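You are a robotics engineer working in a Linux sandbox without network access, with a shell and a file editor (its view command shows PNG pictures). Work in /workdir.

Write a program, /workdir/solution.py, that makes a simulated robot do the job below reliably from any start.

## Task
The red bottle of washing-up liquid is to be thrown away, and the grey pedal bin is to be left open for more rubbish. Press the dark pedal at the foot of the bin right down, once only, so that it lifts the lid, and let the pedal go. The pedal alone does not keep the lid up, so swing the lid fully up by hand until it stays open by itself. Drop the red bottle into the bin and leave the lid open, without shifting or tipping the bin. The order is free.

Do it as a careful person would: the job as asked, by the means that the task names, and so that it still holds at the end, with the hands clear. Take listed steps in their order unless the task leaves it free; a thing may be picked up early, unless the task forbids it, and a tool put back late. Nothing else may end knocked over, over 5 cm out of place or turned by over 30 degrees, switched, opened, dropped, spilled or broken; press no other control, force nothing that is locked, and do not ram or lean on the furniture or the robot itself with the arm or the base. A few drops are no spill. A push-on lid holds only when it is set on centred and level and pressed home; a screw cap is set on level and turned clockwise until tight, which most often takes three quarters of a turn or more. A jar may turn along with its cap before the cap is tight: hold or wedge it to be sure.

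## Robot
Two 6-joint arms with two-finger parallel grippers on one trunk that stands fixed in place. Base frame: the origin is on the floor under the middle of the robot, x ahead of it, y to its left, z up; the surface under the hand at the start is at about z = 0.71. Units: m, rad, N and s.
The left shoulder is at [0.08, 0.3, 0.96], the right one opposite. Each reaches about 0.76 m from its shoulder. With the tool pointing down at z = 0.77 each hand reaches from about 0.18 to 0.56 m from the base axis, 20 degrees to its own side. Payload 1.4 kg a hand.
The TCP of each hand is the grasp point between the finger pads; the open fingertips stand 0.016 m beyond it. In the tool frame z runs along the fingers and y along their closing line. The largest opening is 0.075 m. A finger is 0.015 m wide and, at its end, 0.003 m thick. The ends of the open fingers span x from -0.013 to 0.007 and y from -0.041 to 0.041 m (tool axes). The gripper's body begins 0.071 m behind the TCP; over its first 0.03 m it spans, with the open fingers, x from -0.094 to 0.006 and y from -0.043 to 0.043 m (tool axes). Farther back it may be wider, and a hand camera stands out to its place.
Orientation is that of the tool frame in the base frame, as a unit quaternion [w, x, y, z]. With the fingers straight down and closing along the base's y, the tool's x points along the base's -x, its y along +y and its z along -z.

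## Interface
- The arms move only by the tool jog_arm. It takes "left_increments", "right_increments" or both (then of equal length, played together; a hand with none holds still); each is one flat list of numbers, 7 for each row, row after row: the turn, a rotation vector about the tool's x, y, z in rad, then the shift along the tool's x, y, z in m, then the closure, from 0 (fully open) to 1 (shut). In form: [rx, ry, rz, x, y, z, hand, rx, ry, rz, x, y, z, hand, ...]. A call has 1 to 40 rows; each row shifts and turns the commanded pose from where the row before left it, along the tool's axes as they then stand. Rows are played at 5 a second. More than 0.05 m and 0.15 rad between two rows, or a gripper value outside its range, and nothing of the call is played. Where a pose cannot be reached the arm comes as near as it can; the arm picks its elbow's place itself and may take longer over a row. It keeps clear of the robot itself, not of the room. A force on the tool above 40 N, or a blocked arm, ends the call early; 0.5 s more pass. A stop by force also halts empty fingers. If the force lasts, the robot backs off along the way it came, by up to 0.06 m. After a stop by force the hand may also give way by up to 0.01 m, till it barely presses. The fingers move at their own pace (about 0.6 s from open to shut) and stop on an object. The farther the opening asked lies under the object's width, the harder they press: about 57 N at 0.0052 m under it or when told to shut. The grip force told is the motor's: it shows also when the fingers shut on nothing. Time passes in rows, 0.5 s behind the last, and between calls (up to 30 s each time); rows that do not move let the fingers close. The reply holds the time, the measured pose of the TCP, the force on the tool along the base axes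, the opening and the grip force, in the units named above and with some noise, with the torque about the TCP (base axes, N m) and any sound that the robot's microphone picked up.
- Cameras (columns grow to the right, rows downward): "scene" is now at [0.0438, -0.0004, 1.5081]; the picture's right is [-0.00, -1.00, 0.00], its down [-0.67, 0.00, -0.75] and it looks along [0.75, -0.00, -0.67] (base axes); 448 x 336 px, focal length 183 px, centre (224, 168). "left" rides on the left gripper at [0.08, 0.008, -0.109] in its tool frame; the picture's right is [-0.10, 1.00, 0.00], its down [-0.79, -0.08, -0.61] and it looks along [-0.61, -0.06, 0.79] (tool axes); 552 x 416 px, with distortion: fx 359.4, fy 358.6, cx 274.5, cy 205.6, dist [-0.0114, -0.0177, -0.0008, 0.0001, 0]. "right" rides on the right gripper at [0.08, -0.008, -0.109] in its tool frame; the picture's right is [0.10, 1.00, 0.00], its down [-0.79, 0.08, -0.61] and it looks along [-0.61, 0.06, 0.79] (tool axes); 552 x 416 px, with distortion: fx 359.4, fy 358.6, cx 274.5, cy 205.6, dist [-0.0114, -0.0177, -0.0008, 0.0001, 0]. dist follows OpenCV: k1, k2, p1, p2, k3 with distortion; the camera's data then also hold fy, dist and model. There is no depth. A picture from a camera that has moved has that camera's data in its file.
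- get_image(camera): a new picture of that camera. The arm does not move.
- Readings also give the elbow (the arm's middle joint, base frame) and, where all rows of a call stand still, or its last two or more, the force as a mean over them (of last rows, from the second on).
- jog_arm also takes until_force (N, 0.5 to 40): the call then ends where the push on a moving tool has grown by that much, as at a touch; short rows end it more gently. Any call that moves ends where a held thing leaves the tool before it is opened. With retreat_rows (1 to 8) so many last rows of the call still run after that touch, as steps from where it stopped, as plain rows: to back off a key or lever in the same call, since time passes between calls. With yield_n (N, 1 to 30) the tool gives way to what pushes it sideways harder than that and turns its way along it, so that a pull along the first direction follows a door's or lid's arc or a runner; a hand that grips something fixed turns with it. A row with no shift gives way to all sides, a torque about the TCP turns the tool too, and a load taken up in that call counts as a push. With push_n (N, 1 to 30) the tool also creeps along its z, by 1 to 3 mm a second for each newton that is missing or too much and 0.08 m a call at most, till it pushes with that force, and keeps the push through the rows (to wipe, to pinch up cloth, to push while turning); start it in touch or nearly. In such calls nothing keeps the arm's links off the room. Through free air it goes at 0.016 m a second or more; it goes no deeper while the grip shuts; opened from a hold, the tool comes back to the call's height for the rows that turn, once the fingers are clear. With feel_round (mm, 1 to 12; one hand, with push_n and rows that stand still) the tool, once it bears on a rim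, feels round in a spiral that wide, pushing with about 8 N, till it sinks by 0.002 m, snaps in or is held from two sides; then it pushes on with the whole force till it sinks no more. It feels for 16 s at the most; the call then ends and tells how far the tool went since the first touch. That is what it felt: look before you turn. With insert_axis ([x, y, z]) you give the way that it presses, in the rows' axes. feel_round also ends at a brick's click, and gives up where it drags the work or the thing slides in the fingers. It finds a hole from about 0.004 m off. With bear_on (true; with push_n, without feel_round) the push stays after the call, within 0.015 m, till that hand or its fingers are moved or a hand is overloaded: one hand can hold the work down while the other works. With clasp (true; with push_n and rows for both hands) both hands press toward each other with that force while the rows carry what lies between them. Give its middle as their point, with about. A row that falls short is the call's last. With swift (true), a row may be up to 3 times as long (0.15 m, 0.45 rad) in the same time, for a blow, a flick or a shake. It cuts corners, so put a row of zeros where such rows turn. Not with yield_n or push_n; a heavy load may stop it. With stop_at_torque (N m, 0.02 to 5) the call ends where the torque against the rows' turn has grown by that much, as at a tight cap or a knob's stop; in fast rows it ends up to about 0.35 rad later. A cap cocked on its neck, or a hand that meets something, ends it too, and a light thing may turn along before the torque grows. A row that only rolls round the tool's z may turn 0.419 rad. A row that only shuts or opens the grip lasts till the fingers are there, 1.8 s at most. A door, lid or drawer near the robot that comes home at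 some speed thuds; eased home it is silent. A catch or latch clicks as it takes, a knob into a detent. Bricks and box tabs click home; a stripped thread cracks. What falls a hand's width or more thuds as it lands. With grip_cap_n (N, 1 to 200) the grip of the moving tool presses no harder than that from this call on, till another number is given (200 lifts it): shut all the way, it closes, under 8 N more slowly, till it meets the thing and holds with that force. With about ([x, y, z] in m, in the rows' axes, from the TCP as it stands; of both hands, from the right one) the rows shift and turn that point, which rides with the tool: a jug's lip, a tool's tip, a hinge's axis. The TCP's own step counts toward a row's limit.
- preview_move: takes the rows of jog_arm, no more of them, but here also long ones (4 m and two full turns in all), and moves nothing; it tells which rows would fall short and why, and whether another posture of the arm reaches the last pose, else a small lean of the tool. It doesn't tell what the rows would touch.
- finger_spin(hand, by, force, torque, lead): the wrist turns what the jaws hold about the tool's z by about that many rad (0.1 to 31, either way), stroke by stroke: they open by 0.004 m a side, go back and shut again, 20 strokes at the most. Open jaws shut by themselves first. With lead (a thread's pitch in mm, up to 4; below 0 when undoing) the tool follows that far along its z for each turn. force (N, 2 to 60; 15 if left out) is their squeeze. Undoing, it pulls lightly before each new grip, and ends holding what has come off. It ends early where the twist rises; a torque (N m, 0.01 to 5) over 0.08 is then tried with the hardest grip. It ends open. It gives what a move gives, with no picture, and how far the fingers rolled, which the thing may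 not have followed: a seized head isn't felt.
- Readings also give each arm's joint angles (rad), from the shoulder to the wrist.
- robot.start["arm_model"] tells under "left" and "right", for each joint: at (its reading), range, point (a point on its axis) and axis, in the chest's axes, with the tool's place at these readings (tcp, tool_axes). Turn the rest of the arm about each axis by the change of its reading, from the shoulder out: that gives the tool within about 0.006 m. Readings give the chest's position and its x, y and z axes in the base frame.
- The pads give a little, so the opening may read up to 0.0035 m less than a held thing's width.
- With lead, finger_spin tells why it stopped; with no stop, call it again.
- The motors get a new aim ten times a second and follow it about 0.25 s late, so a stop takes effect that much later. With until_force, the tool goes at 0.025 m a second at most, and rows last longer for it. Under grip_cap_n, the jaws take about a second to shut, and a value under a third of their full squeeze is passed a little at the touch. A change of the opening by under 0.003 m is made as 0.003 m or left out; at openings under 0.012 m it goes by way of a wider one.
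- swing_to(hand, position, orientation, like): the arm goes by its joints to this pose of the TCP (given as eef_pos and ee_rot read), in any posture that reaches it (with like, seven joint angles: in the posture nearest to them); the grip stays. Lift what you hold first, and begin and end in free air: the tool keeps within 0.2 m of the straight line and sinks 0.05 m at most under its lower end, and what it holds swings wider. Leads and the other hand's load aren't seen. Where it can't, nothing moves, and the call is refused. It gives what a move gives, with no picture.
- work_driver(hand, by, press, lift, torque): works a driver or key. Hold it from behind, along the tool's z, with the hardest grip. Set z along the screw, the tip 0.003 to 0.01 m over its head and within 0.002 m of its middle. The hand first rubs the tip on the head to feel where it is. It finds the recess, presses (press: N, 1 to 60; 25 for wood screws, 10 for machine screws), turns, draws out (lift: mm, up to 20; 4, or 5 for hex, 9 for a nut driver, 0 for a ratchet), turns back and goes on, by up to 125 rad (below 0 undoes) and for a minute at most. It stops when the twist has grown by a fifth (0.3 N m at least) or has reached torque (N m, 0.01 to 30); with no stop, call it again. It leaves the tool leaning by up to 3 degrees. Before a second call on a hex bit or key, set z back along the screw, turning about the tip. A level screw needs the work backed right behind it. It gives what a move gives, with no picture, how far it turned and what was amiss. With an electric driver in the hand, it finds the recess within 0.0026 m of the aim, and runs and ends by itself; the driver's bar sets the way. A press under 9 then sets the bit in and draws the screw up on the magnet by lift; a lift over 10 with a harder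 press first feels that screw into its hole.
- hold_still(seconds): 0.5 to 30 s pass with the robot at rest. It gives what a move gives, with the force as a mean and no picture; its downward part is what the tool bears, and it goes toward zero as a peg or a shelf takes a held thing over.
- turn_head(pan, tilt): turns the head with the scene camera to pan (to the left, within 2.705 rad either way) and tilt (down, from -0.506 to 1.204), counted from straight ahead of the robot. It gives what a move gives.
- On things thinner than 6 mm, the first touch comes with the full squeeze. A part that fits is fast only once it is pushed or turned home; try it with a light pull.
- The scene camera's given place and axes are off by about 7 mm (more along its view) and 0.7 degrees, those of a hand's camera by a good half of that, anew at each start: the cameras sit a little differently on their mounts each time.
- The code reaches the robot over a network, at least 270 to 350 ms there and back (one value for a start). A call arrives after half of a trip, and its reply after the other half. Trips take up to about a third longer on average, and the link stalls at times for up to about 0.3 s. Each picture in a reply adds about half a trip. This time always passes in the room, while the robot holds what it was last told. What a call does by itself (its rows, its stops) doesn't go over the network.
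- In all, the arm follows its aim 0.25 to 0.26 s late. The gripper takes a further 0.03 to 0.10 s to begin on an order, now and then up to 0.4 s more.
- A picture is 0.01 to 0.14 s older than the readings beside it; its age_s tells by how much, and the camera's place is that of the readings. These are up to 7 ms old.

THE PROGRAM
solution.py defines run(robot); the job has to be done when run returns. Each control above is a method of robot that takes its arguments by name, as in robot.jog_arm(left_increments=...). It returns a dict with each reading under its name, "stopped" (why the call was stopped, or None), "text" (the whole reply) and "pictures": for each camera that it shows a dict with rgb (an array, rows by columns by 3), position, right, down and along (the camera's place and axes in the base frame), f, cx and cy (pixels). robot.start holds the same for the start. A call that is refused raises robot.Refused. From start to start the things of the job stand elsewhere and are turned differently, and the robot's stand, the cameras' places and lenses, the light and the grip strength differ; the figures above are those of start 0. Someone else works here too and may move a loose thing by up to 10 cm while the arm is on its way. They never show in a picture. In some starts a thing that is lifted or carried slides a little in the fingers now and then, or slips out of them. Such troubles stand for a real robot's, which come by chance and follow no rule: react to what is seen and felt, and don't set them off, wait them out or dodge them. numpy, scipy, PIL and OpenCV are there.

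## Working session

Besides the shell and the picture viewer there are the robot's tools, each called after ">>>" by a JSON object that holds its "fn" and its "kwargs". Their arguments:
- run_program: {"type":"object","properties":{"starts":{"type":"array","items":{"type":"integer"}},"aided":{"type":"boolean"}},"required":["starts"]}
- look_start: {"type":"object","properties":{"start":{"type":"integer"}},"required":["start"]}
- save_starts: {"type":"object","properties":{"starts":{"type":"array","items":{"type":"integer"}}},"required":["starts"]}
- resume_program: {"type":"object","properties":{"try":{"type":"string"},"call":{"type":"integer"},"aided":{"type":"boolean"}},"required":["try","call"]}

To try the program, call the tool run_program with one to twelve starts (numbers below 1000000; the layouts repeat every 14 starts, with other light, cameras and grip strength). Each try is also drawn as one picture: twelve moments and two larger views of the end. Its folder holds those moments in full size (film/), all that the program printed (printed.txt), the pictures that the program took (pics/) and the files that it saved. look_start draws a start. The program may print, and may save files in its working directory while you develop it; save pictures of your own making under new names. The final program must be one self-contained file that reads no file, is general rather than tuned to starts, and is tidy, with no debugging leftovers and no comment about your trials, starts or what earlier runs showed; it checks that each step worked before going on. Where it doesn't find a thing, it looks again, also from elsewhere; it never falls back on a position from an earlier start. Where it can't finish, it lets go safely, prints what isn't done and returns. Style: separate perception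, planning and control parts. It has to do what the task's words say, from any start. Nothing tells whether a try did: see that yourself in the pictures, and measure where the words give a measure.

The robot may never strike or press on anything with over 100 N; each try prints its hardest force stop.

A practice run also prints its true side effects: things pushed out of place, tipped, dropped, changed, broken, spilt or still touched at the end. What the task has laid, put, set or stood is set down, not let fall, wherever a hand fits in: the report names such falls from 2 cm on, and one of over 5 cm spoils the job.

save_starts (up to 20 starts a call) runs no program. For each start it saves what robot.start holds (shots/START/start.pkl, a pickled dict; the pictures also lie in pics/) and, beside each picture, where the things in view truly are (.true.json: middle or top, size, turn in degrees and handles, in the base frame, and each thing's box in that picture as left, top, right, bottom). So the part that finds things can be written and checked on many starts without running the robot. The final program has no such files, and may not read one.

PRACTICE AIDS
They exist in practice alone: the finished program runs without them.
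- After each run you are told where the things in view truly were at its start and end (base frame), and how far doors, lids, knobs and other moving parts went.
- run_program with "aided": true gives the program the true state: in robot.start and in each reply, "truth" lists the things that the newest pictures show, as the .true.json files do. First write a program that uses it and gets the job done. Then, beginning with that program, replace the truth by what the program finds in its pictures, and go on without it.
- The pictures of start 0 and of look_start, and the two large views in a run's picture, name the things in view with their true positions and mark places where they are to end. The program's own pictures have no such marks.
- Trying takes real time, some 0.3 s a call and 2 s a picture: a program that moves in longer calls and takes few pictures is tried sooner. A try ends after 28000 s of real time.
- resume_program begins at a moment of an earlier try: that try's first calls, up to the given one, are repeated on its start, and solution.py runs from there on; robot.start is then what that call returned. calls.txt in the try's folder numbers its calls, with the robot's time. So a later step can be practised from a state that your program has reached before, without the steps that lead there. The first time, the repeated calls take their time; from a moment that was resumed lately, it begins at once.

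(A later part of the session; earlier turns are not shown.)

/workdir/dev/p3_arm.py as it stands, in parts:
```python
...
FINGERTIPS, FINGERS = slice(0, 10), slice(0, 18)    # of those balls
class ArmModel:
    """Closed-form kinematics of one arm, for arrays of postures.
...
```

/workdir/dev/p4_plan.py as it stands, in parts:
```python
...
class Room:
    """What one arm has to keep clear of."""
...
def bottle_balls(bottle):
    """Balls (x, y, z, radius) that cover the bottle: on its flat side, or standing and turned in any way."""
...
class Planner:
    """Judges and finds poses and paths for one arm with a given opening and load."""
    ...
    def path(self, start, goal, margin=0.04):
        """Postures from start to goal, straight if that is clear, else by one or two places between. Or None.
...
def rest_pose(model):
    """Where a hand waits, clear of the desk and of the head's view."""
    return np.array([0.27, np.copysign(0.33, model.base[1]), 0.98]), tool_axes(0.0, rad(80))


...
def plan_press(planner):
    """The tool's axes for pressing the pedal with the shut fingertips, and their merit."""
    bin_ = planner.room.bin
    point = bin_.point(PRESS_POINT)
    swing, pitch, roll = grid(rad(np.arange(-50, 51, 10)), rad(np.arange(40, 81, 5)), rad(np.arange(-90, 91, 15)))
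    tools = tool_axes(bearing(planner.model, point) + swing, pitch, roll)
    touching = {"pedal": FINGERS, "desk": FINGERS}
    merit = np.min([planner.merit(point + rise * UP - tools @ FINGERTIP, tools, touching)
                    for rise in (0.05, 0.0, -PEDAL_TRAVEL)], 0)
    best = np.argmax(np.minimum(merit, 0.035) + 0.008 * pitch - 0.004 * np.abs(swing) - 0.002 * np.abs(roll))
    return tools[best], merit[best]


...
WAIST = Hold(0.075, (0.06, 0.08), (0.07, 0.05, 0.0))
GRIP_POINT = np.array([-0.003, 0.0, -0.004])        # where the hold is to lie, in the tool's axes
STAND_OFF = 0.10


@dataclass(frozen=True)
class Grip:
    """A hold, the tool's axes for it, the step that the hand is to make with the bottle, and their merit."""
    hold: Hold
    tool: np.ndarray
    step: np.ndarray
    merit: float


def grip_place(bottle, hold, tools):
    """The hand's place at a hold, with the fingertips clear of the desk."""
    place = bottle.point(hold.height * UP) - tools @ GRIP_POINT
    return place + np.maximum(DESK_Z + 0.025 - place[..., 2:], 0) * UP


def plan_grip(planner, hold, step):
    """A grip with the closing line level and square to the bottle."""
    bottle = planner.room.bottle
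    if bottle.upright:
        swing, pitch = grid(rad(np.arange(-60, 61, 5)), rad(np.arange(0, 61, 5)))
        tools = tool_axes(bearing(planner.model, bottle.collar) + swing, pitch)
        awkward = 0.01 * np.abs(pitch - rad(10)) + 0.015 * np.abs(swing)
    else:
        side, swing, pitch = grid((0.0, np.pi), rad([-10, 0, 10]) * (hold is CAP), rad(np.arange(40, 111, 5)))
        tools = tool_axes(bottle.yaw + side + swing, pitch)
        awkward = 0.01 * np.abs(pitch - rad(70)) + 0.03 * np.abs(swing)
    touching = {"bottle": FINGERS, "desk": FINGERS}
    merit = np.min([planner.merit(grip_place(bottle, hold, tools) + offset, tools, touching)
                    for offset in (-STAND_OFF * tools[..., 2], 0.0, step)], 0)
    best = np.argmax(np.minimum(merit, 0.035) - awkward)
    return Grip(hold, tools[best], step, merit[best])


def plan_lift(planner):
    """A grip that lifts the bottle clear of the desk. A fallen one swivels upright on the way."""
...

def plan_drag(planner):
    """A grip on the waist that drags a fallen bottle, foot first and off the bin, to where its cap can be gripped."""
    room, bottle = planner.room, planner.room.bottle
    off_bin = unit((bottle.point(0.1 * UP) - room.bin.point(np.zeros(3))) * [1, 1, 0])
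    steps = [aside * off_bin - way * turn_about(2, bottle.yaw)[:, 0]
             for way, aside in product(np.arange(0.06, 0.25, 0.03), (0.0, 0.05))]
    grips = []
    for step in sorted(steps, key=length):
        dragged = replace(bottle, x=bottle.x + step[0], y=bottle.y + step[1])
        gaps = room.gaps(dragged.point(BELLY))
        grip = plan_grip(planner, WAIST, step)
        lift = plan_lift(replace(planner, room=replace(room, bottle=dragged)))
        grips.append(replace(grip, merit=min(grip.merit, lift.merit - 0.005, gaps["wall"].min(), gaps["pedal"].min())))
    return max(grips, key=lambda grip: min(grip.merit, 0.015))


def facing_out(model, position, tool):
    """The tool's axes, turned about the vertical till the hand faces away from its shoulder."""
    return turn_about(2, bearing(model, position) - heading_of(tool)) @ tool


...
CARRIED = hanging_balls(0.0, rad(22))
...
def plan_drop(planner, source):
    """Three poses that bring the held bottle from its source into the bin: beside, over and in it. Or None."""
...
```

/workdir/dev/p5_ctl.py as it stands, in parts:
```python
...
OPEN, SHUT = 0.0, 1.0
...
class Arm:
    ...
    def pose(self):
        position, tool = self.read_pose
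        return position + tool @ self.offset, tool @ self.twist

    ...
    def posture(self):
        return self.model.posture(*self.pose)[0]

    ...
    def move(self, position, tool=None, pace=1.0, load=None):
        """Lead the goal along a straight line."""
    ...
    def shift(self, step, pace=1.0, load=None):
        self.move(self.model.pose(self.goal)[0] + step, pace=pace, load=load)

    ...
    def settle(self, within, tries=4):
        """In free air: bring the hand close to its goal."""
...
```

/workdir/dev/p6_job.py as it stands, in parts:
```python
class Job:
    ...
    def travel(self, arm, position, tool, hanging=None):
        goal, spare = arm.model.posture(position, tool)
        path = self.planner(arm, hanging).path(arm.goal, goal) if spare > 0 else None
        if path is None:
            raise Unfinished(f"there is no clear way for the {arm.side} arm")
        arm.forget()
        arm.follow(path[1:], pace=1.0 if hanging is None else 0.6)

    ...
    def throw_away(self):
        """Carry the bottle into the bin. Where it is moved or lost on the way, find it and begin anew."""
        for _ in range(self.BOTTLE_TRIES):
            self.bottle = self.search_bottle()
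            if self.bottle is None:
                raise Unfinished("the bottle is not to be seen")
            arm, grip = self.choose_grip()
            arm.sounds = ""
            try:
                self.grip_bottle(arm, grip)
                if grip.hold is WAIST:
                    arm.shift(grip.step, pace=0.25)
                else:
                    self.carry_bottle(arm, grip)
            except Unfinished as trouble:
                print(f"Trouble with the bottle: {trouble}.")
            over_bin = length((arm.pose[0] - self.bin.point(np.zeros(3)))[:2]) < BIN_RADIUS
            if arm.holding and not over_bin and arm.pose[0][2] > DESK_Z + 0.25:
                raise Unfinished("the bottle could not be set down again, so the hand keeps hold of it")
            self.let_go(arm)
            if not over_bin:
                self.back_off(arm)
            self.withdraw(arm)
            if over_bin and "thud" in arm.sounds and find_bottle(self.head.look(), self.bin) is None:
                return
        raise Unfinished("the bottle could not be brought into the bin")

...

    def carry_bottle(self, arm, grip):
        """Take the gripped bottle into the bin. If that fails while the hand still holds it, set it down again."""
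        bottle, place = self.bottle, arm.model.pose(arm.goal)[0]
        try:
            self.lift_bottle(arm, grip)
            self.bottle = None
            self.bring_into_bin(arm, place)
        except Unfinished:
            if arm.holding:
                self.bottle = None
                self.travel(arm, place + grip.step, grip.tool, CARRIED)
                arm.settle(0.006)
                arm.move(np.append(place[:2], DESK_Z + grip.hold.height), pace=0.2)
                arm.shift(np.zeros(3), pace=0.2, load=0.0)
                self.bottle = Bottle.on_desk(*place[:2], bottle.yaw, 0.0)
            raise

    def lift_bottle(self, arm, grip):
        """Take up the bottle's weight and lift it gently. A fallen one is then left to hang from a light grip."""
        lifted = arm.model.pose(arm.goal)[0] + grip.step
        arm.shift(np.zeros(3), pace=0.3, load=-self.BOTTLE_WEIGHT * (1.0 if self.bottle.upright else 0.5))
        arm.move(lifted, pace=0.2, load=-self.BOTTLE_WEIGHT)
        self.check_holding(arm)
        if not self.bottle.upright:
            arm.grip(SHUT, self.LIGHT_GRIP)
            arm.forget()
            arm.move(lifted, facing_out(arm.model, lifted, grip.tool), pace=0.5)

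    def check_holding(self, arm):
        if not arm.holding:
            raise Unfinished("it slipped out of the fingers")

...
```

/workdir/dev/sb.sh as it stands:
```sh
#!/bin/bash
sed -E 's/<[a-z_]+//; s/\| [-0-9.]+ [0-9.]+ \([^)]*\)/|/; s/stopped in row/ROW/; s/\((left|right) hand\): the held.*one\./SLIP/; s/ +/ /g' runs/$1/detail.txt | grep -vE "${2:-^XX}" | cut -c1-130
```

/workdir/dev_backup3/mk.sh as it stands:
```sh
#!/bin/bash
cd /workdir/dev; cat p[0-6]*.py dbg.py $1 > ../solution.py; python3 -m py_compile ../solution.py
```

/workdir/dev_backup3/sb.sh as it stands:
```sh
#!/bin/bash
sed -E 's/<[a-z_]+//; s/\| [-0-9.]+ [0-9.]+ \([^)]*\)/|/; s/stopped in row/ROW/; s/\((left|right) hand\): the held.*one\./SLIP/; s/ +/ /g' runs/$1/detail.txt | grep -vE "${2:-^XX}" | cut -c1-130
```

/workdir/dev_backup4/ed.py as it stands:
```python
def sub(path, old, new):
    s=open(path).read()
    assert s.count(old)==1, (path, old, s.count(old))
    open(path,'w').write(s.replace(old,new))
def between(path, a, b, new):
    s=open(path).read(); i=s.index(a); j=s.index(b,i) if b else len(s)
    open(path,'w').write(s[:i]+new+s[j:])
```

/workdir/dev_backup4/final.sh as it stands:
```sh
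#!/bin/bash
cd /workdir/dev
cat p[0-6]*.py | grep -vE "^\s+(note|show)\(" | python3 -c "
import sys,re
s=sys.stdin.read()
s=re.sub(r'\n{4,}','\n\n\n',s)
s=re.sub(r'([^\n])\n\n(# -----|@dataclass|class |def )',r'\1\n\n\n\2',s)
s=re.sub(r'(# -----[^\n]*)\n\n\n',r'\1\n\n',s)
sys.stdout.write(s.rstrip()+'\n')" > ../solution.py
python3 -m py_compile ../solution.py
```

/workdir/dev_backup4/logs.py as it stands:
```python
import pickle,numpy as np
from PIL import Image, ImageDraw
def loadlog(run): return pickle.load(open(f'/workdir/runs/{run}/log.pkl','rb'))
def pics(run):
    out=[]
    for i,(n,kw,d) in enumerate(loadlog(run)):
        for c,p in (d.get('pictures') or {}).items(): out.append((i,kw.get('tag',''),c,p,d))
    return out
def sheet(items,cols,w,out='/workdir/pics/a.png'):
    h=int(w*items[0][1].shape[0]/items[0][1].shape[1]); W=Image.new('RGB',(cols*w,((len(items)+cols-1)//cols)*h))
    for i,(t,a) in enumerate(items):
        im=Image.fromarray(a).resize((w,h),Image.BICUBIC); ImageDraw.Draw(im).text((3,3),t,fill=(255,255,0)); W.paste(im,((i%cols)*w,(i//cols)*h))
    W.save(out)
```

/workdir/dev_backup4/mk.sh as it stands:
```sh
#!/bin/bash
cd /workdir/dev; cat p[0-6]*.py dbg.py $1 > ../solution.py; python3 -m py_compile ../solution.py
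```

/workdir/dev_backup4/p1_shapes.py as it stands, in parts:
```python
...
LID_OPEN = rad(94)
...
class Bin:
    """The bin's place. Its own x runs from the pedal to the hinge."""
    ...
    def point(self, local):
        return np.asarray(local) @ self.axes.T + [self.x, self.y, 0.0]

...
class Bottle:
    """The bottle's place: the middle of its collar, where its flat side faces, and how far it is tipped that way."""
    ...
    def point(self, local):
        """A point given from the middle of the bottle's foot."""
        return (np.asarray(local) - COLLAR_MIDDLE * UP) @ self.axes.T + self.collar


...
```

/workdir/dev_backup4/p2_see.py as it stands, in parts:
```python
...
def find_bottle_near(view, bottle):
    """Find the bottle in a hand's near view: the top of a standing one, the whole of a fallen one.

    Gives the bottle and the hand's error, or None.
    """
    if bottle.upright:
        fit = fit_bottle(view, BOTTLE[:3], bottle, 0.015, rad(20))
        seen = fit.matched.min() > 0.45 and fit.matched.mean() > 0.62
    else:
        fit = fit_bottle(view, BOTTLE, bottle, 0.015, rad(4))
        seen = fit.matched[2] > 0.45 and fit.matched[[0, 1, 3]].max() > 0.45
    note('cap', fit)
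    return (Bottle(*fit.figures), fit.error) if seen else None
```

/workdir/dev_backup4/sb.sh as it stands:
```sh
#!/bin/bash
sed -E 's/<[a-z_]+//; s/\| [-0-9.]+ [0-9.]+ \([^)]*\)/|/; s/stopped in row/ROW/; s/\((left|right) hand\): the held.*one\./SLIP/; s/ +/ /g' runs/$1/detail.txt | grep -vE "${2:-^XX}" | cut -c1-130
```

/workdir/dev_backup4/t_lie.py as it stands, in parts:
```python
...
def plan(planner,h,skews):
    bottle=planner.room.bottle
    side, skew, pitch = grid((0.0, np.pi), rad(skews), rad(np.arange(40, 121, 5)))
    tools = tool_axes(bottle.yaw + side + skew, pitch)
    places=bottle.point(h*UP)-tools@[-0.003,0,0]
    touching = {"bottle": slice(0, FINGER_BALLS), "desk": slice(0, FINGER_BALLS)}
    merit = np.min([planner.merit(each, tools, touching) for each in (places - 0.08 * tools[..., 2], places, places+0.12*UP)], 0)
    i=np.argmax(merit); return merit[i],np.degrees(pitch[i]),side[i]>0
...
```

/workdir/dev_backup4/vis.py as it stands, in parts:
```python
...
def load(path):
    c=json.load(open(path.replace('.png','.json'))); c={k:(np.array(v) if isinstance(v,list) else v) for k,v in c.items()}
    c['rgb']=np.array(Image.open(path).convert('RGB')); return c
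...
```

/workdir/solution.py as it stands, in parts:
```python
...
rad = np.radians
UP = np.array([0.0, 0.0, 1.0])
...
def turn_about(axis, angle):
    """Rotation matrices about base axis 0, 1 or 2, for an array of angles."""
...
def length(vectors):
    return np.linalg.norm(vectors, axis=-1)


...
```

```bash
cd /workdir; cat > /tmp/e.py <<'EOF'
import sys; sys.path.insert(0,'/workdir/dev')
from ed import *
A,P,C,J,S,H=('/workdir/dev/'+n for n in('p3_arm.py','p4_plan.py','p5_ctl.py','p6_job.py','p2_see.py','p1_shapes.py'))
sub(S,'''        seen = fit.matched.min() > 0.45 and fit.matched.mean() > 0.62
''','''        seen = fit.matched[2] > 0.45 and fit.matched.mean() > 0.6
''')
sub(S,'''        seen = fit.matched[2] > 0.45 and fit.matched[[0, 1, 3]].max() > 0.45
''','''        seen = fit.matched[2] > 0.45 and fit.matched[2] + fit.matched[[0, 1, 3]].max() > 0.95
''')
sub(P,'''    """A hold, the tool's axes for it, the step that the hand is to make with the bottle, and their merit."""
    hold: Hold
    tool: np.ndarray
    step: np.ndarray
''','''    """A hold, the tool's axes for it, the step and turn that the hand is to make with the bottle, and their merit."""
    hold: Hold
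    tool: np.ndarray
    step: np.ndarray
    turn: float
''')
sub(P,'def plan_grip(planner, hold, step):','def plan_grip(planner, hold, step, turn=0.0):')
sub(P,'''    touching = {"bottle": FINGERS, "desk": FINGERS}
    merit = np.min([planner.merit(grip_place(bottle, hold, tools) + offset, tools, touching)
                    for offset in (-STAND_OFF * tools[..., 2], 0.0, step)], 0)
    best = np.argmax(np.minimum(merit, 0.035) - awkward)
    return Grip(hold, tools[best], step, merit[best])
''','''    places, touching = grip_place(bottle, hold, tools), {"bottle": FINGERS, "desk": FINGERS}
    merit = np.min([planner.merit(places - STAND_OFF * tools[..., 2], tools, touching),
                    planner.merit(places, tools, touching),
                    planner.merit(places + step, turn_about(2, turn) @ tools, {**touching, "bottle": slice(None)})], 0)
    best = np.argmax(np.minimum(merit, 0.035) - awkward)
    return Grip(hold, tools[best], step, turn, merit[best])
''')
between(P,'def plan_drag(','def facing_out(','''def dragged(bottle, step, turn):
    """The bottle after its waist has made a step and a turn about the vertical."""
    waist = bottle.point(WAIST.height * UP)
    return Bottle(*(waist + step + turn_about(2, turn) @ (bottle.collar - waist)), bottle.yaw + turn, bottle.tilt)


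def may_drag(room, step, turn):
    """Whether the bottle stays off the bin on the way, and ends with its weight on the desk."""
    balls = np.vstack([bottle_balls(dragged(room.bottle, share * step, share * turn)) for share in (0.4, 0.7, 1.0)])
    gaps = room.gaps(balls[:, :3])
    waist = room.bottle.point(WAIST.height * UP) + step
    ahead, aside, _ = (waist - room.bin.point(np.zeros(3))) @ room.bin.axes
    on_desk = -DESK_BEFORE_BIN < ahead < 0 and abs(aside) < DESK_BESIDE_BIN
    return on_desk and np.all(np.minimum(gaps["wall"], gaps["pedal"]) > balls[:, 3])


def plan_drag(planner):
    """A grip on the waist for the least drag that lays a fallen bottle where its cap can be gripped."""
    room = planner.room
    drags = product(np.arange(0.04, 0.3, 0.04), rad(np.arange(0, 360, 15)), rad(np.arange(-75, 76, 15)))
    best = Grip(WAIST, np.eye(3), np.zeros(3), 0.0, -np.inf)
    for way, heading, turn in sorted(drags, key=lambda drag: drag[0] + 0.1 * abs(drag[2])):
        step = way * turn_about(2, heading)[:, 0]
        after = dragged(room.bottle, step, turn)
        if length(after.collar - planner.model.base) < CAP_REACH and may_drag(room, step, turn):
            lift = plan_lift(replace(planner, room=replace(room, bottle=after)))
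            grip = plan_grip(planner, WAIST, step + 0.01 * UP, turn)
            best = max(best, replace(grip, merit=min(grip.merit, lift.merit - 0.005)), key=lambda each: each.merit)
            if best.merit > 0.015:
                break
    return best


''')
sub(P,'''STAND_OFF = 0.10
''','''STAND_OFF = 0.10
CAP_REACH = 0.6                                     # from the shoulder, for a fallen bottle
DESK_BEFORE_BIN, DESK_BESIDE_BIN = 0.245, 0.38      # how far from the bin's axis the desk is trusted to reach
''')
sub(J,'''                    arm.shift(grip.step, pace=0.25)
''','''                    self.drag_bottle(arm, grip)
''')
sub(J,'''    def carry_bottle(self, arm, grip):''','''    def drag_bottle(self, arm, grip):
        arm.move(arm.model.pose(arm.goal)[0] + grip.step, turn_about(2, grip.turn) @ grip.tool, pace=0.25)

    def carry_bottle(self, arm, grip):''')
sub(J,'''                self.travel(arm, place + grip.step, grip.tool, CARRIED)
''','''                arm.grip(SHUT, self.LIGHT_GRIP)
                self.travel(arm, place + grip.step, grip.tool, CARRIED)
''')
EOF
python3 /tmp/e.py; dev/final.sh; cat > dev/t_fall.py <<'EOF'
import sys,pickle,os,json,time; sys.path.insert(0,'/workdir'); os.chdir('/tmp')
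from solution import *
start=pickle.load(open('/workdir/runs/018_start57/log.pkl','rb'))[0][2]
M={s:ArmModel(start,s) for s in('left','right')}
rest={s:M[s].posture(*rest_pose(M[s]))[0] for s in M}
def planner(s,b,w,op=0.0,hang=None):
    o='left' if s=='right' else 'right'
    return Planner(M[s],Room(b,w,M[o].balls(rest[o],0.0)),op,hang)
for lay in map(int,sys.argv[1:]):
    T={t['name']:t for t in json.load(open(f'/workdir/shots/{lay}/pics/000_scene.true.json'))['things']}
    b=Bin(*T['pedal bin']['centre'][:2],rad(T['pedal bin']['yaw']+90),LID_OPEN); c=np.array([*T['washing-up liquid']['centre'][:2],0])
    row=[]; worst=0
    for a in range(0,360,30):
        d=turn_about(2,rad(a))[:,0]; col=c+0.22*d; w=Bottle.on_desk(col[0],col[1],rad(a),np.pi/2)
        com=(w.point(0.085*UP)-b.point(np.zeros(3)))@b.axes; B=bottle_balls(w); g=planner('left',b,w).room.gaps(B[:,:3])
        if com[0]<-0.29 or com[1]>0.44: row.append('off'); continue
        if (g['wall']-B[:,3]).min()<0 or (length((B[:,:3]-b.point(np.zeros(3)))[:,:2])<0.125).any(): row.append('bin'); continue
        t=time.time(); r='..'
        for plan,least in((plan_lift,0.012),(plan_drag,0.006)):
            for s in('left','right'):
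                if r=='..' and plan_drop(planner(s,b,w),w.collar):
                    gr=plan(planner(s,b,w,0.075))
                    if gr.merit>least: r=s[0].upper() if plan is plan_lift else f'{s[0]}{length(gr.step)*100:.0f}/{np.degrees(gr.turn):.0f}'
        worst=max(worst,time.time()-t); row.append(r)
    print(lay,' '.join(f'{x:>8}' for x in row),f'{worst:.0f}s',flush=True)
EOF
(python3 dev/t_fall.py 0 2 3 4 5 > /tmp/f1 & python3 dev/t_fall.py 6 1 9 11 12 13 > /tmp/f2; wait); cat /tmp/f1 /tmp/f2
```

```text
0    l16/0    l12/0    l4/15        L        L        L        L        L   l4/-15      bin      bin    l16/0 1s
2    l8/15     l4/0        L        L        L     l4/0     l8/0     l4/0      bin      bin      bin      bin 1s
3       ..       ..       ..       ..        L        L        L       ..      bin       ..       ..       .. 4s
4    l12/0    l4/15        L        L        L        L   l4/-15        L   l4/-15      bin      bin    l12/0 3s
5   l24/45    l12/0     l8/0        L        L        L        L        L      bin      bin      bin      bin 3s
6       ..       ..       ..       ..        L        L       ..      bin      bin      bin       ..       .. 5s
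1     l8/0    l4/15        L        L        L        L   l4/-15        L        L      bin      bin     l8/0 0s
9     l8/0        L        L        L        L     l4/0     l8/0     l4/0        L     l8/0      bin     l8/0 1s
11   l12/15    l12/0     l4/0        L        L        L        L        L   l4/-15      bin      bin    l16/0 1s
12    l12/0    l8/15     l8/0        L        L        L        L        L        L      bin    l12/0    l12/0 0s
13     l4/0        L        L      off        L   l4/-15   l8/-15     l4/0        L     l4/0     l8/0     l4/0 2s
```

```bash
cd /workdir; cat > /tmp/t.py <<'EOF'
exec(open('/workdir/dev/t_fall.py').read().split('for lay in')[0])
b=Bin(0.591,-0.109,rad(-45),LID_OPEN)
for x,y,a in((0.718,0.006,306),(0.70,0.06,300),(0.74,0.05,290),(0.66,0.05,250),(0.6,0.1,215),(0.76,0.10,320),(0.72,0.2,0),(0.7,0.33,70)):
    w=Bottle.on_desk(x,y,rad(a),np.pi/2); P=planner('left',b,w,0.075); t=time.time()
    g=plan_drag(P); print(x,y,a,'lift',round(plan_lift(P).merit,3),'waist',round(plan_grip(P,WAIST,np.zeros(3)).merit,3),'drag',round(g.merit,3),g.step.round(2),np.degrees(g.turn).round(),round(time.time()-t,1))
EOF
python3 /tmp/t.py
```

```text
0.718 0.006 306 lift -0.123 waist 0.02 drag -0.046 [-0.06  0.1   0.01] -45.0 0.4
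0.7 0.06 300 lift -0.068 waist 0.024 drag 0.001 [-0.07  0.04  0.01] -30.0 0.8
0.74 0.05 290 lift -0.18 waist -0.113 drag -0.113 [-0.1   0.06  0.01] -30.0 0.7
0.66 0.05 250 lift -0.245 waist -0.282 drag -0.282 [-0.02  0.03  0.01] -30.0 1.6
0.6 0.1 215 lift -0.013 waist -0.068 drag -0.068 [-0.01  0.04  0.01] 0.0 2.8
0.76 0.1 320 lift -0.129 waist 0.024 drag 0.003 [-0.12  0.    0.01] -75.0 0.4
0.72 0.2 0 lift -0.028 waist 0.031 drag 0.014 [-0.07 -0.04  0.01] 60.0 0.7
0.7 0.33 70 lift -0.09 waist -0.164 drag -0.164 [-0.08  0.    0.01] 15.0 1.8
```

```bash
cd /workdir; cat > /tmp/t.py <<'EOF'
exec(open('/workdir/dev/t_fall.py').read().split('for lay in')[0])
def plan_drag2(planner,lifters):
    room = planner.room
    drags = product(np.arange(0.04, 0.3, 0.04), rad(np.arange(0, 360, 15)), rad(np.arange(-75, 76, 15)))
    best = Grip(WAIST, np.eye(3), np.zeros(3), 0.0, -np.inf); who=None
    for way, heading, turn in sorted(drags, key=lambda drag: drag[0] + 0.1 * abs(drag[2])):
        step = way * turn_about(2, heading)[:, 0]
        after = dragged(room.bottle, step, turn)
        near=[l for l in lifters if length(after.collar - l.model.base) < 0.72]
        if near and may_drag(room, step, turn):
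            grip = plan_grip(planner, WAIST, step + 0.01 * UP, turn)
            if grip.merit<=best.merit: continue
            m,s = max((plan_lift(replace(l, room=replace(l.room, bottle=after))).merit,l.model.side) for l in near)
            if min(grip.merit,m-0.005)>best.merit: best,who=replace(grip,merit=min(grip.merit,m-0.005)),s
            if best.merit > 0.015:
                break
    return best,who
b=Bin(0.591,-0.109,rad(-45),LID_OPEN)
for x,y,a in((0.718,0.006,306),(0.70,0.06,300),(0.76,0.10,320),(0.72,0.2,0),(0.8,0.1,330),(0.8,0.2,350)):
    w=Bottle.on_desk(x,y,rad(a),np.pi/2); P=planner('left',b,w,0.075); t=time.time()
    g,s=plan_drag2(P,[P,planner('right',b,w,0.075)]); print(x,y,a,'waist',round(plan_grip(P,WAIST,np.zeros(3)).merit,3),'drag',round(g.merit,3),g.step.round(2),np.degrees(g.turn).round(),s,round(time.time()-t,1))
EOF
python3 /tmp/t.py
```

```text
0.718 0.006 306 waist 0.02 drag 0.013 [-0.16  0.    0.01] 75.0 left 1.9
0.7 0.06 300 waist 0.024 drag 0.001 [-0.12 -0.03  0.01] 75.0 left 2.4
0.76 0.1 320 waist 0.024 drag 0.011 [-0.15 -0.04  0.01] 75.0 left 2.0
0.72 0.2 0 waist 0.031 drag 0.014 [-0.07 -0.04  0.01] 60.0 left 2.9
0.8 0.1 330 waist 0.02 drag 0.017 [-0.23 -0.06  0.01] 60.0 left 1.5
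0.8 0.2 350 waist 0.024 drag 0.014 [-0.21 -0.12  0.01] 45.0 left 1.8
```

```bash
cd /workdir; cat > /tmp/e.py <<'EOF'
import sys; sys.path.insert(0,'/workdir/dev')
from ed import *
P='/workdir/dev/p4_plan.py'
sub(P,'CAP_REACH = 0.6  ','CAP_REACH = 0.68 ')
sub(P,'rad(np.arange(-75, 76, 15)))\n    best = Grip','rad(np.arange(-90, 91, 15)))\n    best = Grip')
sub(P,'''            lift = plan_lift(replace(planner, room=replace(room, bottle=after)))
            grip = plan_grip(planner, WAIST, step + 0.01 * UP, turn)
            best = max(best, replace(grip, merit=min(grip.merit, lift.merit - 0.005)), key=lambda each: each.merit)
            if best.merit > 0.015:
                break
''','''            grip = plan_grip(planner, WAIST, step + 0.01 * UP, turn)
            merit = min(grip.merit, plan_lift(replace(planner, room=replace(room, bottle=after))).merit - 0.005)
            if merit > best.merit:
                best = replace(grip, merit=merit)
            if merit > 0.015:
                break
''')
EOF
python3 /tmp/e.py; dev/final.sh; (python3 dev/t_fall.py 0 3 5 > /tmp/f1 & python3 dev/t_fall.py 6 2 > /tmp/f2; wait); cat /tmp/f1 /tmp/f2; cat dev/r_topple.py; dev/mk.sh r_stale.py
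```

```text
0    l16/0    l12/0    l4/15        L        L        L        L        L   l4/-15      bin      bin    l16/0 1s
3       ..       ..       ..       ..        L        L        L       ..      bin       ..       ..       .. 7s
5   l24/45    l12/0     l8/0        L        L        L        L        L      bin      bin      bin      bin 5s
6       ..       ..       ..       ..        L        L       ..      bin      bin      bin       ..       .. 8s
2    l8/15     l4/0        L        L        L     l4/0     l8/0     l4/0      bin      bin      bin      bin 1s

# dev only: knock the bottle over before throwing it away
plain_throw=Job.throw_away
def topple_first(job):
    job.bottle=b=job.search_bottle(); arm,grip=job.choose_grip()
    rng=np.random.default_rng(int(abs(b.x)*1e7))
    while True:
        a=b.yaw+np.pi*rng.integers(2)+rad(30)*rng.normal(); d=turn_about(2,a)[:,0]
        if (b.collar+0.14*d)[1]<0.32 and (b.collar+0.14*d)[0]>0.29: break
    print('topple',round(np.degrees(a))%360)
    arm.grip(OPEN); job.travel(arm,grip_place(b,NECK,grip.tool)+grip.tool@(0.015,0,-0.1),grip.tool)
    f=find_bottle_near(arm.look(),b)
    if f: b=f[0]; arm.correct(f[1])
    arm.grip(SHUT)
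    tool=tool_axes(bearing(arm.model,b.collar),rad(45)); tip=tool@FINGERTIP
    job.travel(arm,b.collar-0.04*d+0.07*UP-tip,tool)
    arm.move(b.collar-0.04*d-tip-0.004*UP,pace=0.3); arm.settle(0.004)
    arm.move(b.collar+0.06*d-tip-0.008*UP,pace=0.3); arm.shift(0.08*UP); arm.wait(2.0)
    job.withdraw(arm)
    w=truth(job.head.robot.get_image(camera='scene'),'washing-up liquid'); print('lies',w and (w['centre'],w['yaw'],w['tilt']))
    plain_throw(job)
Job.throw_away=topple_first
```

>>> {"fn": "run_program", "kwargs": {"starts": [87,92,45,90], "aided": true}}

```text
start 87: the program ran to its end; ended at 169 s after 83 calls; force stops 0; side effects: none; picture: runs/026_start87/film.png
truly, at the start (base frame, m): pedal middle [0.495, 0.0, 0.749], turned to -0.0 degrees (shut 0.0, open 6.0); pedal bin lid middle [0.6, -0.105, 1.073], turned to -0.0 degrees (shut 0.0, open 94.0); washing-up liquid middle [0.754, 0.206, 0.822], turned -151.0 degrees; pedal bin middle [0.601, -0.106, 0.882], turned -135.0 degrees; black tin lid middle [0.405, -0.313, 0.727], turned -135.0 degrees; black polish tin middle [0.405, -0.313, 0.719], turned -135.0 degrees; nail brush middle [0.329, -0.392, 0.727], turned -147.0 degrees; sponge middle [0.243, -0.476, 0.726]; sticker middle [0.624, -0.313, 0.71], turned -125.0 degrees; right desk drawer middle [0.227, -0.284, 0.615], slid to 0.0 (shut 0.0, open 0.26); yellow toothbrush middle [0.737, -0.262, 0.718], turned -25.0 degrees; left desk drawer middle [0.581, 0.07, 0.615], slid to 0.0 (shut 0.0, open 0.26)
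truly, at the end (base frame, m): pedal middle [0.495, 0.0, 0.749], turned to -0.0 degrees (shut 0.0, open 6.0); pedal bin lid middle [0.705, -0.211, 1.184], turned to 94.0 degrees (shut 0.0, open 94.0); washing-up liquid middle [0.604, -0.106, 0.759], turned 45.0 degrees; pedal bin middle [0.601, -0.106, 0.882], turned -135.0 degrees; nail brush middle [0.329, -0.392, 0.727], turned -147.0 degrees; black tin lid middle [0.405, -0.313, 0.727], turned -135.0 degrees; sponge middle [0.243, -0.476, 0.726]; black polish tin middle [0.405, -0.313, 0.719], turned -135.0 degrees; bar of soap middle [0.151, -0.575, 0.734], turned -135.0 degrees; right desk drawer middle [0.227, -0.284, 0.615], slid to 0.0 (shut 0.0, open 0.26); soap dish middle [0.151, -0.575, 0.722], turned -135.0 degrees; sticker middle [0.624, -0.313, 0.71], turned -125.0 degrees
truly, parts that move: pedal turns from 0 (shut) to 6 (open) degrees: -0 at the start, -0 to 6.5 on the way, -0 at the end; pedal bin lid turns from 0 (shut) to 94 (open) degrees: -0 at the start, -0 to 94 on the way, 94 at the end; right desk drawer slides from 0 (shut) to 260 (open) mm: 0 at the start, 0 to 0 on the way, 0 at the end; left desk drawer slides from 0 (shut) to 260 (open) mm: 0 at the start, 0 to 0 on the way, 0 at the end
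stale by [0.036 0.007]
The bottle is in the bin and the lid stands open.

start 92: the program ran to its end; ended at 188 s after 93 calls; force stops 0; side effects: none; picture: runs/026_start92/film.png
truly, at the start (base frame, m): pedal middle [0.4, -0.1, 0.749], turned to -0.0 degrees (shut 0.0, open 6.0); pedal bin lid middle [0.549, -0.1, 1.073], turned to -0.0 degrees (shut 0.0, open 94.0); washing-up liquid middle [0.526, 0.187, 0.822], turned 154.0 degrees; pedal bin middle [0.55, -0.1, 0.882], turned -90.0 degrees; black tin lid middle [0.558, -0.385, 0.727], turned -90.0 degrees; black polish tin middle [0.558, -0.385, 0.719], turned -90.0 degrees; nail brush middle [0.56, -0.495, 0.727], turned -102.0 degrees; right desk drawer middle [0.411, -0.49, 0.615], slid to 0.0 (shut 0.0, open 0.26); sticker middle [0.712, -0.23, 0.71], turned -80.0 degrees; sponge middle [0.558, -0.615, 0.726]; left desk drawer middle [0.411, 0.01, 0.615], slid to 0.0 (shut 0.0, open 0.26); right trainer middle [0.762, 0.139, 0.758], turned -29.0 degrees; yellow toothbrush middle [0.757, -0.114, 0.718], turned 20.0 degrees
truly, at the end (base frame, m): pedal middle [0.4, -0.1, 0.749], turned to -0.0 degrees (shut 0.0, open 6.0); pedal bin lid middle [0.698, -0.1, 1.184], turned to 94.0 degrees (shut 0.0, open 94.0); washing-up liquid middle [0.564, -0.117, 0.847], turned 127.0 degrees; pedal bin middle [0.55, -0.1, 0.882], turned -90.0 degrees; black tin lid middle [0.558, -0.385, 0.727], turned -90.0 degrees; black polish tin middle [0.558, -0.385, 0.719], turned -90.0 degrees; nail brush middle [0.56, -0.495, 0.727], turned -102.0 degrees; right desk drawer middle [0.411, -0.49, 0.615], slid to 0.0 (shut 0.0, open 0.26)
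truly, parts that move: pedal turns from 0 (shut) to 6 (open) degrees: -0 at the start, -0 to 6.5 on the way, -0 at the end; pedal bin lid turns from 0 (shut) to 94 (open) degrees: -0 at the start, -0 to 94 on the way, 94 at the end; right desk drawer slides from 0 (shut) to 260 (open) mm: 0 at the start, 0 to 0 on the way, 0 at the end; left desk drawer slides from 0 (shut) to 260 (open) mm: 0 at the start, 0 to 0 on the way, 0 at the end
stale by [ 0.056 -0.062]
Trouble with the bottle: it is not where it was seen.
The bottle is in the bin and the lid stands open.

start 45: the program ran to its end; ended at 181 s after 90 calls; force stops 0; side effects: none; picture: runs/026_start45/film.png
truly, at the start (base frame, m): pedal middle [0.495, 0.0, 0.749], turned to -0.0 degrees (shut 0.0, open 6.0); pedal bin lid middle [0.6, -0.105, 1.073], turned to -0.0 degrees (shut 0.0, open 94.0); washing-up liquid middle [0.754, 0.206, 0.822], turned -151.0 degrees; pedal bin middle [0.601, -0.106, 0.882], turned -135.0 degrees; black tin lid middle [0.405, -0.313, 0.727], turned -135.0 degrees; black polish tin middle [0.405, -0.313, 0.719], turned -135.0 degrees; nail brush middle [0.329, -0.392, 0.727], turned -147.0 degrees; sponge middle [0.243, -0.476, 0.726]; sticker middle [0.624, -0.313, 0.71], turned -125.0 degrees; right desk drawer middle [0.227, -0.284, 0.615], slid to 0.0 (shut 0.0, open 0.26); yellow toothbrush middle [0.737, -0.262, 0.718], turned -25.0 degrees; left desk drawer middle [0.581, 0.07, 0.615], slid to 0.0 (shut 0.0, open 0.26); bar of soap middle [0.151, -0.575, 0.734], turned -135.0 degrees; soap dish middle [0.151, -0.575, 0.722], turned -135.0 degrees
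truly, at the end (base frame, m): pedal middle [0.495, 0.0, 0.749], turned to -0.0 degrees (shut 0.0, open 6.0); pedal bin lid middle [0.705, -0.211, 1.184], turned to 94.0 degrees (shut 0.0, open 94.0); washing-up liquid middle [0.536, -0.074, 0.847], turned 175.0 degrees; pedal bin middle [0.601, -0.106, 0.882], turned -135.0 degrees; nail brush middle [0.329, -0.392, 0.727], turned -147.0 degrees; black tin lid middle [0.405, -0.313, 0.727], turned -135.0 degrees; sponge middle [0.243, -0.476, 0.726]; black polish tin middle [0.405, -0.313, 0.719], turned -135.0 degrees; bar of soap middle [0.151, -0.575, 0.734], turned -135.0 degrees; right desk drawer middle [0.227, -0.284, 0.615], slid to 0.0 (shut 0.0, open 0.26); soap dish middle [0.151, -0.575, 0.722], turned -135.0 degrees; sticker middle [0.624, -0.313, 0.71], turned -125.0 degrees
truly, parts that move: pedal turns from 0 (shut) to 6 (open) degrees: -0 at the start, -0 to 6.5 on the way, -0 at the end; pedal bin lid turns from 0 (shut) to 94 (open) degrees: -0 at the start, -0 to 94 on the way, 94 at the end; right desk drawer slides from 0 (shut) to 260 (open) mm: 0 at the start, 0 to 0 on the way, 0 at the end; left desk drawer slides from 0 (shut) to 260 (open) mm: 0 at the start, 0 to 0 on the way, 0 at the end
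stale by [-0.005 -0.098]
Trouble with the bottle: it is not where it was seen.
The bottle is in the bin and the lid stands open.

start 90: the program ran to its end; ended at 190 s after 93 calls; force stops 0; side effects: none; picture: runs/026_start90/film.png
truly, at the start (base frame, m): pedal middle [0.495, -0.071, 0.749], turned to -0.0 degrees (shut 0.0, open 6.0); pedal bin lid middle [0.6, -0.176, 1.073], turned to -0.0 degrees (shut 0.0, open 94.0); washing-up liquid middle [0.7, 0.02, 0.822], turned 104.0 degrees; pedal bin middle [0.601, -0.177, 0.882], turned -135.0 degrees; black tin lid middle [0.405, -0.384, 0.727], turned -135.0 degrees; black polish tin middle [0.405, -0.384, 0.719], turned -135.0 degrees; nail brush middle [0.329, -0.463, 0.727], turned -147.0 degrees; right desk drawer middle [0.227, -0.355, 0.615], slid to 0.0 (shut 0.0, open 0.26); sponge middle [0.243, -0.547, 0.726]; sticker middle [0.624, -0.383, 0.71], turned -125.0 degrees; bar of soap middle [0.151, -0.646, 0.734], turned -135.0 degrees; soap dish middle [0.151, -0.646, 0.722], turned -135.0 degrees; left desk drawer middle [0.581, -0.001, 0.615], slid to 0.0 (shut 0.0, open 0.26)
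truly, at the end (base frame, m): pedal middle [0.495, -0.071, 0.749], turned to -0.0 degrees (shut 0.0, open 6.0); pedal bin lid middle [0.706, -0.282, 1.184], turned to 94.0 degrees (shut 0.0, open 94.0); washing-up liquid middle [0.591, -0.239, 0.85], turned 91.0 degrees; pedal bin middle [0.601, -0.177, 0.882], turned -135.0 degrees; nail brush middle [0.329, -0.463, 0.727], turned -147.0 degrees; black tin lid middle [0.405, -0.384, 0.727], turned -135.0 degrees; black polish tin middle [0.405, -0.384, 0.719], turned -135.0 degrees; sponge middle [0.243, -0.547, 0.726]; right desk drawer middle [0.227, -0.355, 0.615], slid to 0.0 (shut 0.0, open 0.26); bar of soap middle [0.151, -0.646, 0.734], turned -135.0 degrees; soap dish middle [0.151, -0.646, 0.722], turned -135.0 degrees; sticker middle [0.624, -0.383, 0.71], turned -125.0 degrees
truly, parts that move: pedal turns from 0 (shut) to 6 (open) degrees: -0 at the start, -0 to 6.5 on the way, -0 at the end; pedal bin lid turns from 0 (shut) to 94 (open) degrees: -0 at the start, -0 to 94 on the way, 94 at the end; right desk drawer slides from 0 (shut) to 260 (open) mm: 0 at the start, 0 to 0 on the way, 0 at the end; left desk drawer slides from 0 (shut) to 260 (open) mm: 0 at the start, 0 to 0 on the way, 0 at the end
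stale by [0.041 0.032]
Trouble with the bottle: it is not where it was seen.
The bottle is in the bin and the lid stands open.
```

```bash
cd /workdir; python3 dev/t_stretch.py 026 | head -5; for s in 87 92 45 90; do echo == $s; dev/sb.sh 026_start$s | grep -E "lift_|bring_|^[0-9]+ travel.*L-6" | cut -c1-112; done; echo; dev/sb.sh 026_start90 | grep -E "aim_at|bear_down|swing_lid" | cut -c1-80 | sed -n '1,3p;12,16p;22,40p'
```

```text
026_start45 3 ['left 0.47 bring_into'] []
026_start90 6 ['left 0.42 bring_into'] []
026_start92 8 ['left 0.45 bring_into'] []
[ -7.26034244 260.67529667  -0.43072801] [ 27.2885116  328.19505523   3.56313442] [172.08362099 943.32445569  24.61118793]
[[-1.74532925  1.74532925]
== 87
67 lift_bottle l 132.3 779,207,906 miss -3,2,-4 off 6,1,-4 L-6.2 F 3,-2,-7 w 29 | ('757,206,823', 0) 
68 lift_bottle l 136.2 778,208,971 miss -3,1,6 off 6,1,-4 L-6.2 F 0,-1,-8 w 29 | ('755,207,888', 0) 
69 travel l 142.0 666,167,1310 miss -2,-5,2 off 7,1,-1 L-6.2 F 14,-3,4 w 28 | ('674,163,1222', 23) 
71 bring_into_bin l 148.8 561,-81,1330 miss 6,-9,-18 off 7,-2,-1 L-6.2 F 0,1,-5 w 27 | ('558,-87,1237', 18) 
72 bring_into_bin l 150.3 566,-90,1315 miss 1,1,-3 off 7,-3,-1 L-6.2 F -5,4,-10 w 27 | ('561,-93,1222', 16) 
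73 bring_into_bin l 152.9 585,-106,1226 miss -2,4,-14 off 7,-2,-2 L-6.2 F 2,-1,-3 w 27 | ('562,-94,1132', 3) 
74 bring_into_bin l 154.1 586,-106,1202 miss -3,4,10 off 6,-2,-3 L-6.2 F 13,-10,2 w 27 | ('560,-92,1108', 1) 
75 bring_into_bin l 155.4 586,-104,1198 miss -3,2,14 off 6,-2,-3 L-6.2 F 4,-3,-5 w 27 | ('558,-91,1105', 1) 
76 bring_into_bin l 156.6 583,-102,1209 miss 0,0,3 off 7,-2,-3 L-6.2 F 0,0,-8 w 27 | ('557,-90,1115', 1) 
== 92
75 lift_bottle l 148.2 531,175,911 miss -3,3,-9 off -20,-3,18 L-6.2 F -3,2,-6 w 28 | ('530,184,834', 2) 
76 lift_bottle l 152.3 534,175,988 miss -6,3,-11 off -20,-3,17 L-6.2 F 0,0,-8 w 28 | ('533,183,911', 2) 
77 travel l 157.9 520,178,1318 miss -2,0,-6 off -26,-1,8 L-6.2 F -1,0,-9 w 28 | ('548,176,1255', 26) 
79 bring_into_bin l 160.5 516,178,1319 miss 1,-1,-7 off -26,-2,8 L-6.2 F 4,0,0 w 28 | ('545,177,1256', 26) 
80 bring_into_bin l 161.8 516,177,1312 miss 2,0,0 off -26,-1,9 L-6.2 F 4,-1,2 w 28 | ('544,176,1249', 25) 
81 bring_into_bin l 167.2 508,-72,1308 miss 11,-10,4 off -24,9,8 L-6.2 F 7,-5,1 w 28 | ('541,-100,1234', 24) 
82 bring_into_bin l 168.5 513,-77,1298 miss 6,-6,14 off -24,9,9 L-6.2 F 8,-6,2 w 28 | ('544,-104,1222', 23) 
83 bring_into_bin l 169.9 510,-76,1302 miss 10,-7,10 off -24,9,9 L-6.2 F -8,7,-13 w 28 | ('542,-103,1227', 23) 
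84 bring_into_bin l 171.2 512,-78,1299 miss 8,-5,13 off -24,9,9 L-6.2 F 1,0,-4 w 28 | ('543,-104,1225', 23) 
85 bring_into_bin l 172.4 513,-78,1296 miss 7,-5,16 off -24,9,9 L-6.2 F 7,-5,1 w 28 | ('543,-104,1221', 23) 
86 bring_into_bin l 175.6 530,-92,1183 miss -3,4,-1 off -22,8,13 L-6.2 F 4,-4,-2 w 28 | ('542,-104,1106', 12) 
== 45
75 lift_bottle l 145.2 769,205,906 miss -4,-1,-4 off -1,0,-4 L-6.2 F 10,-2,-6 w 29 | ('758,205,823', 1) 
76 lift_bottle l 149.0 768,205,982 miss -3,-1,-5 off -1,0,-4 L-6.2 F 10,-2,-5 w 29 | ('757,205,898', 1) 
77 travel l 154.8 656,208,1314 miss 0,-2,-2 off 1,-1,-4 L-6.2 F 3,0,-4 w 28 | ('652,207,1226', 9) 
79 bring_into_bin l 162.0 568,-82,1337 miss 8,-9,-25 off 1,-1,-4 L-6.2 F -5,5,-10 w 27 | ('552,-79,1241', 5) 
80 bring_into_bin l 163.6 577,-91,1315 miss -1,0,-3 off 1,-1,-4 L-6.2 F 5,-3,-1 w 27 | ('557,-85,1218', 2) 
81 bring_into_bin l 166.0 594,-108,1234 miss -2,4,-12 off 0,-1,-4 L-6.2 F 5,-4,-1 w 27 | ('561,-90,1143', 9) 
82 bring_into_bin l 167.2 598,-110,1201 miss -6,6,21 off 0,-1,-4 L-6.2 F -3,3,-8 w 27 | ('560,-90,1111', 12) 
83 bring_into_bin l 168.9 594,-104,1218 miss -2,0,4 off 0,-1,-4 L-6.2 F 2,-2,-7 w 27 | ('556,-87,1127', 11) 
== 90
73 lift_bottle l 148.1 703,24,905 miss -2,3,-4 off -3,7,8 L-6.2 F -3,1,-8 w 29 | ('699,17,823', 2) 
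74 lift_bottle l 151.9 701,19,987 miss 0,8,-10 off -3,7,8 L-6.2 F -7,2,-6 w 29 | ('703,18,900', 2) 
75 travel l 157.8 643,43,1309 miss -1,-1,3 off -8,8,1 L-6.2 F 6,-3,-3 w 29 | ('666,18,1241', 26) 
77 bring_into_bin l 163.3 554,-127,1323 miss 8,-11,-11 off -5,10,1 L-6.2 F 5,-4,-1 w 29 | ('564,-162,1252', 23) 
78 bring_into_bin l 164.7 555,-133,1313 miss 7,-5,-1 off -5,10,1 L-6.2 F -6,6,-8 w 29 | ('564,-166,1241', 22) 
79 bring_into_bin l 165.9 559,-135,1306 miss 3,-3,6 off -5,10,1 L-6.2 F -5,5,-7 w 29 | ('565,-170,1234', 21) 
80 bring_into_bin l 167.2 559,-136,1306 miss 4,-3,6 off -5,10,1 L-6.2 F 0,1,-6 w 29 | ('565,-170,1234', 21) 
81 bring_into_bin l 168.4 559,-136,1305 miss 4,-3,7 off -5,10,1 L-6.2 F 8,-8,0 w 29 | ('565,-171,1230', 21) 
82 bring_into_bin l 170.8 574,-150,1236 miss 7,-5,-4 off -5,9,3 L-6.2 F -5,5,-7 w 29 | ('569,-176,1159', 11) 
83 bring_into_bin l 172.1 577,-152,1223 miss 5,-3,9 off -5,9,3 L-6.2 F 1,-1,-3 w 29 | ('570,-176,1145', 9) 
84 bring_into_bin l 173.3 575,-152,1229 miss 7,-3,3 off -5,9,3 L-6.2 F 2,-2,-4 w 29 | ('571,-174,1150', 9) 
85 bring_into_bin l 174.6 580,-151,1221 miss 2,-4,11 off -5,9,3 L-6.2 F 4,-2,-3 w 29 | ('573,-175,1142', 9) 
86 bring_into_bin l 175.8 580,-150,1222 miss 2,-5,10 off -5,9,3 L-6.2 F 10,-8,-2 w 29 | ('573,-174,1143', 9) 

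10 aim_at_pedal l 21.2 484,-56,820 miss 1,2,-5 off -9,13,2 L0.0 F -9,6,2 w 0 | -
11 aim_at_pedal l 22.6 486,-56,803 miss -1,2,-3 off -9,13,2 L0.0 F -8,6,2 w 0 | 
12 aim_at_pedal l 24.1 486,-54,786 miss -1,-1,-1 off -9,13,2 L0.0 F -1,-1,2 w 0 
22 bear_down l 38.0 485,-54,763 miss 0,0,-3 off -9,13,2 L7.5 F -5,3,14 w 0 | ('7
24 bear_down l 40.3 485,-54,762 miss 0,-1,-3 off -9,13,2 L9.0 F -4,3,16 w 0 | ('
25 bear_down l 41.9 485,-53,760 miss 0,-2,-1 off -9,13,2 L10.5 F -4,3,17 w 0 | (
26 bear_down l 43.2 484,-53,757 miss 0,-2,-1 off -9,13,2 L10.5 F -4,4,16 w 0 | (
27 bear_down l 44.4 485,-53,752 miss 0,-2,1 off -9,13,2 L10.5 F -1,2,14 w 0 | ('
35 swing_lid r 61.3 635,-216,1258 miss 3,0,0 off 0,0,0 L0.0 F -6,-1,-4 w 0 | ('7
36 swing_lid r 63.7 655,-236,1266 miss 3,-1,-2 off 0,0,0 L0.0 F -7,-2,-4 w 0 | (
37 swing_lid r 67.7 589,-161,1214 miss -5,0,4 off 0,0,0 L0.0 F 5,2,2 w 0 | ('700
39 swing_lid r 71.8 668,-249,1267 miss 2,-1,-1 off 0,0,0 L0.0 F -7,-2,-4 w 0 | (
40 swing_lid r 74.3 688,-269,1270 miss 3,-1,-4 off 0,0,0 L0.0 F -13,-2,-8 w 0 | 
41 swing_lid r 79.3 589,-162,1214 miss -5,0,4 off 0,0,0 L0.0 F 5,2,2 w 0 | ('700
```

```bash
cd /workdir; cat > /tmp/e.py <<'EOF'
import sys; sys.path.insert(0,'/workdir/dev')
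from ed import *
J='/workdir/dev/p6_job.py'
sub(J,'''            arm.settle(0.006)
            self.check_holding(arm)
            arm.move(*pose, pace=0.45)
        arm.settle(0.006)
''','''            arm.settle(0.012, tries=2)
            self.check_holding(arm)
            arm.move(*pose, pace=0.45)
        arm.settle(0.015, tries=2)
''')
EOF
python3 /tmp/e.py; sed -e 's/a=b.yaw+np.pi\*rng.integers(2)+rad(30)\*rng.normal(); d=/a=(rad(rng.uniform(-25,70)) if job.bin.yaw>-0.5 else rad(rng.uniform(170,235))); d=/' -e 's/if (b.collar+0.14\*d)\[1\]<0.32 and/if (b.collar+0.14*d)[1]<0.33 and/' dev/r_topple.py > dev/r_topple2.py; grep -n "a=(" dev/r_topple2.py; dev/mk.sh r_topple2.py
```

```text
8:        a=(rad(rng.uniform(-25,70)) if job.bin.yaw>-0.5 else rad(rng.uniform(170,235))); d=turn_about(2,a)[:,0]
```

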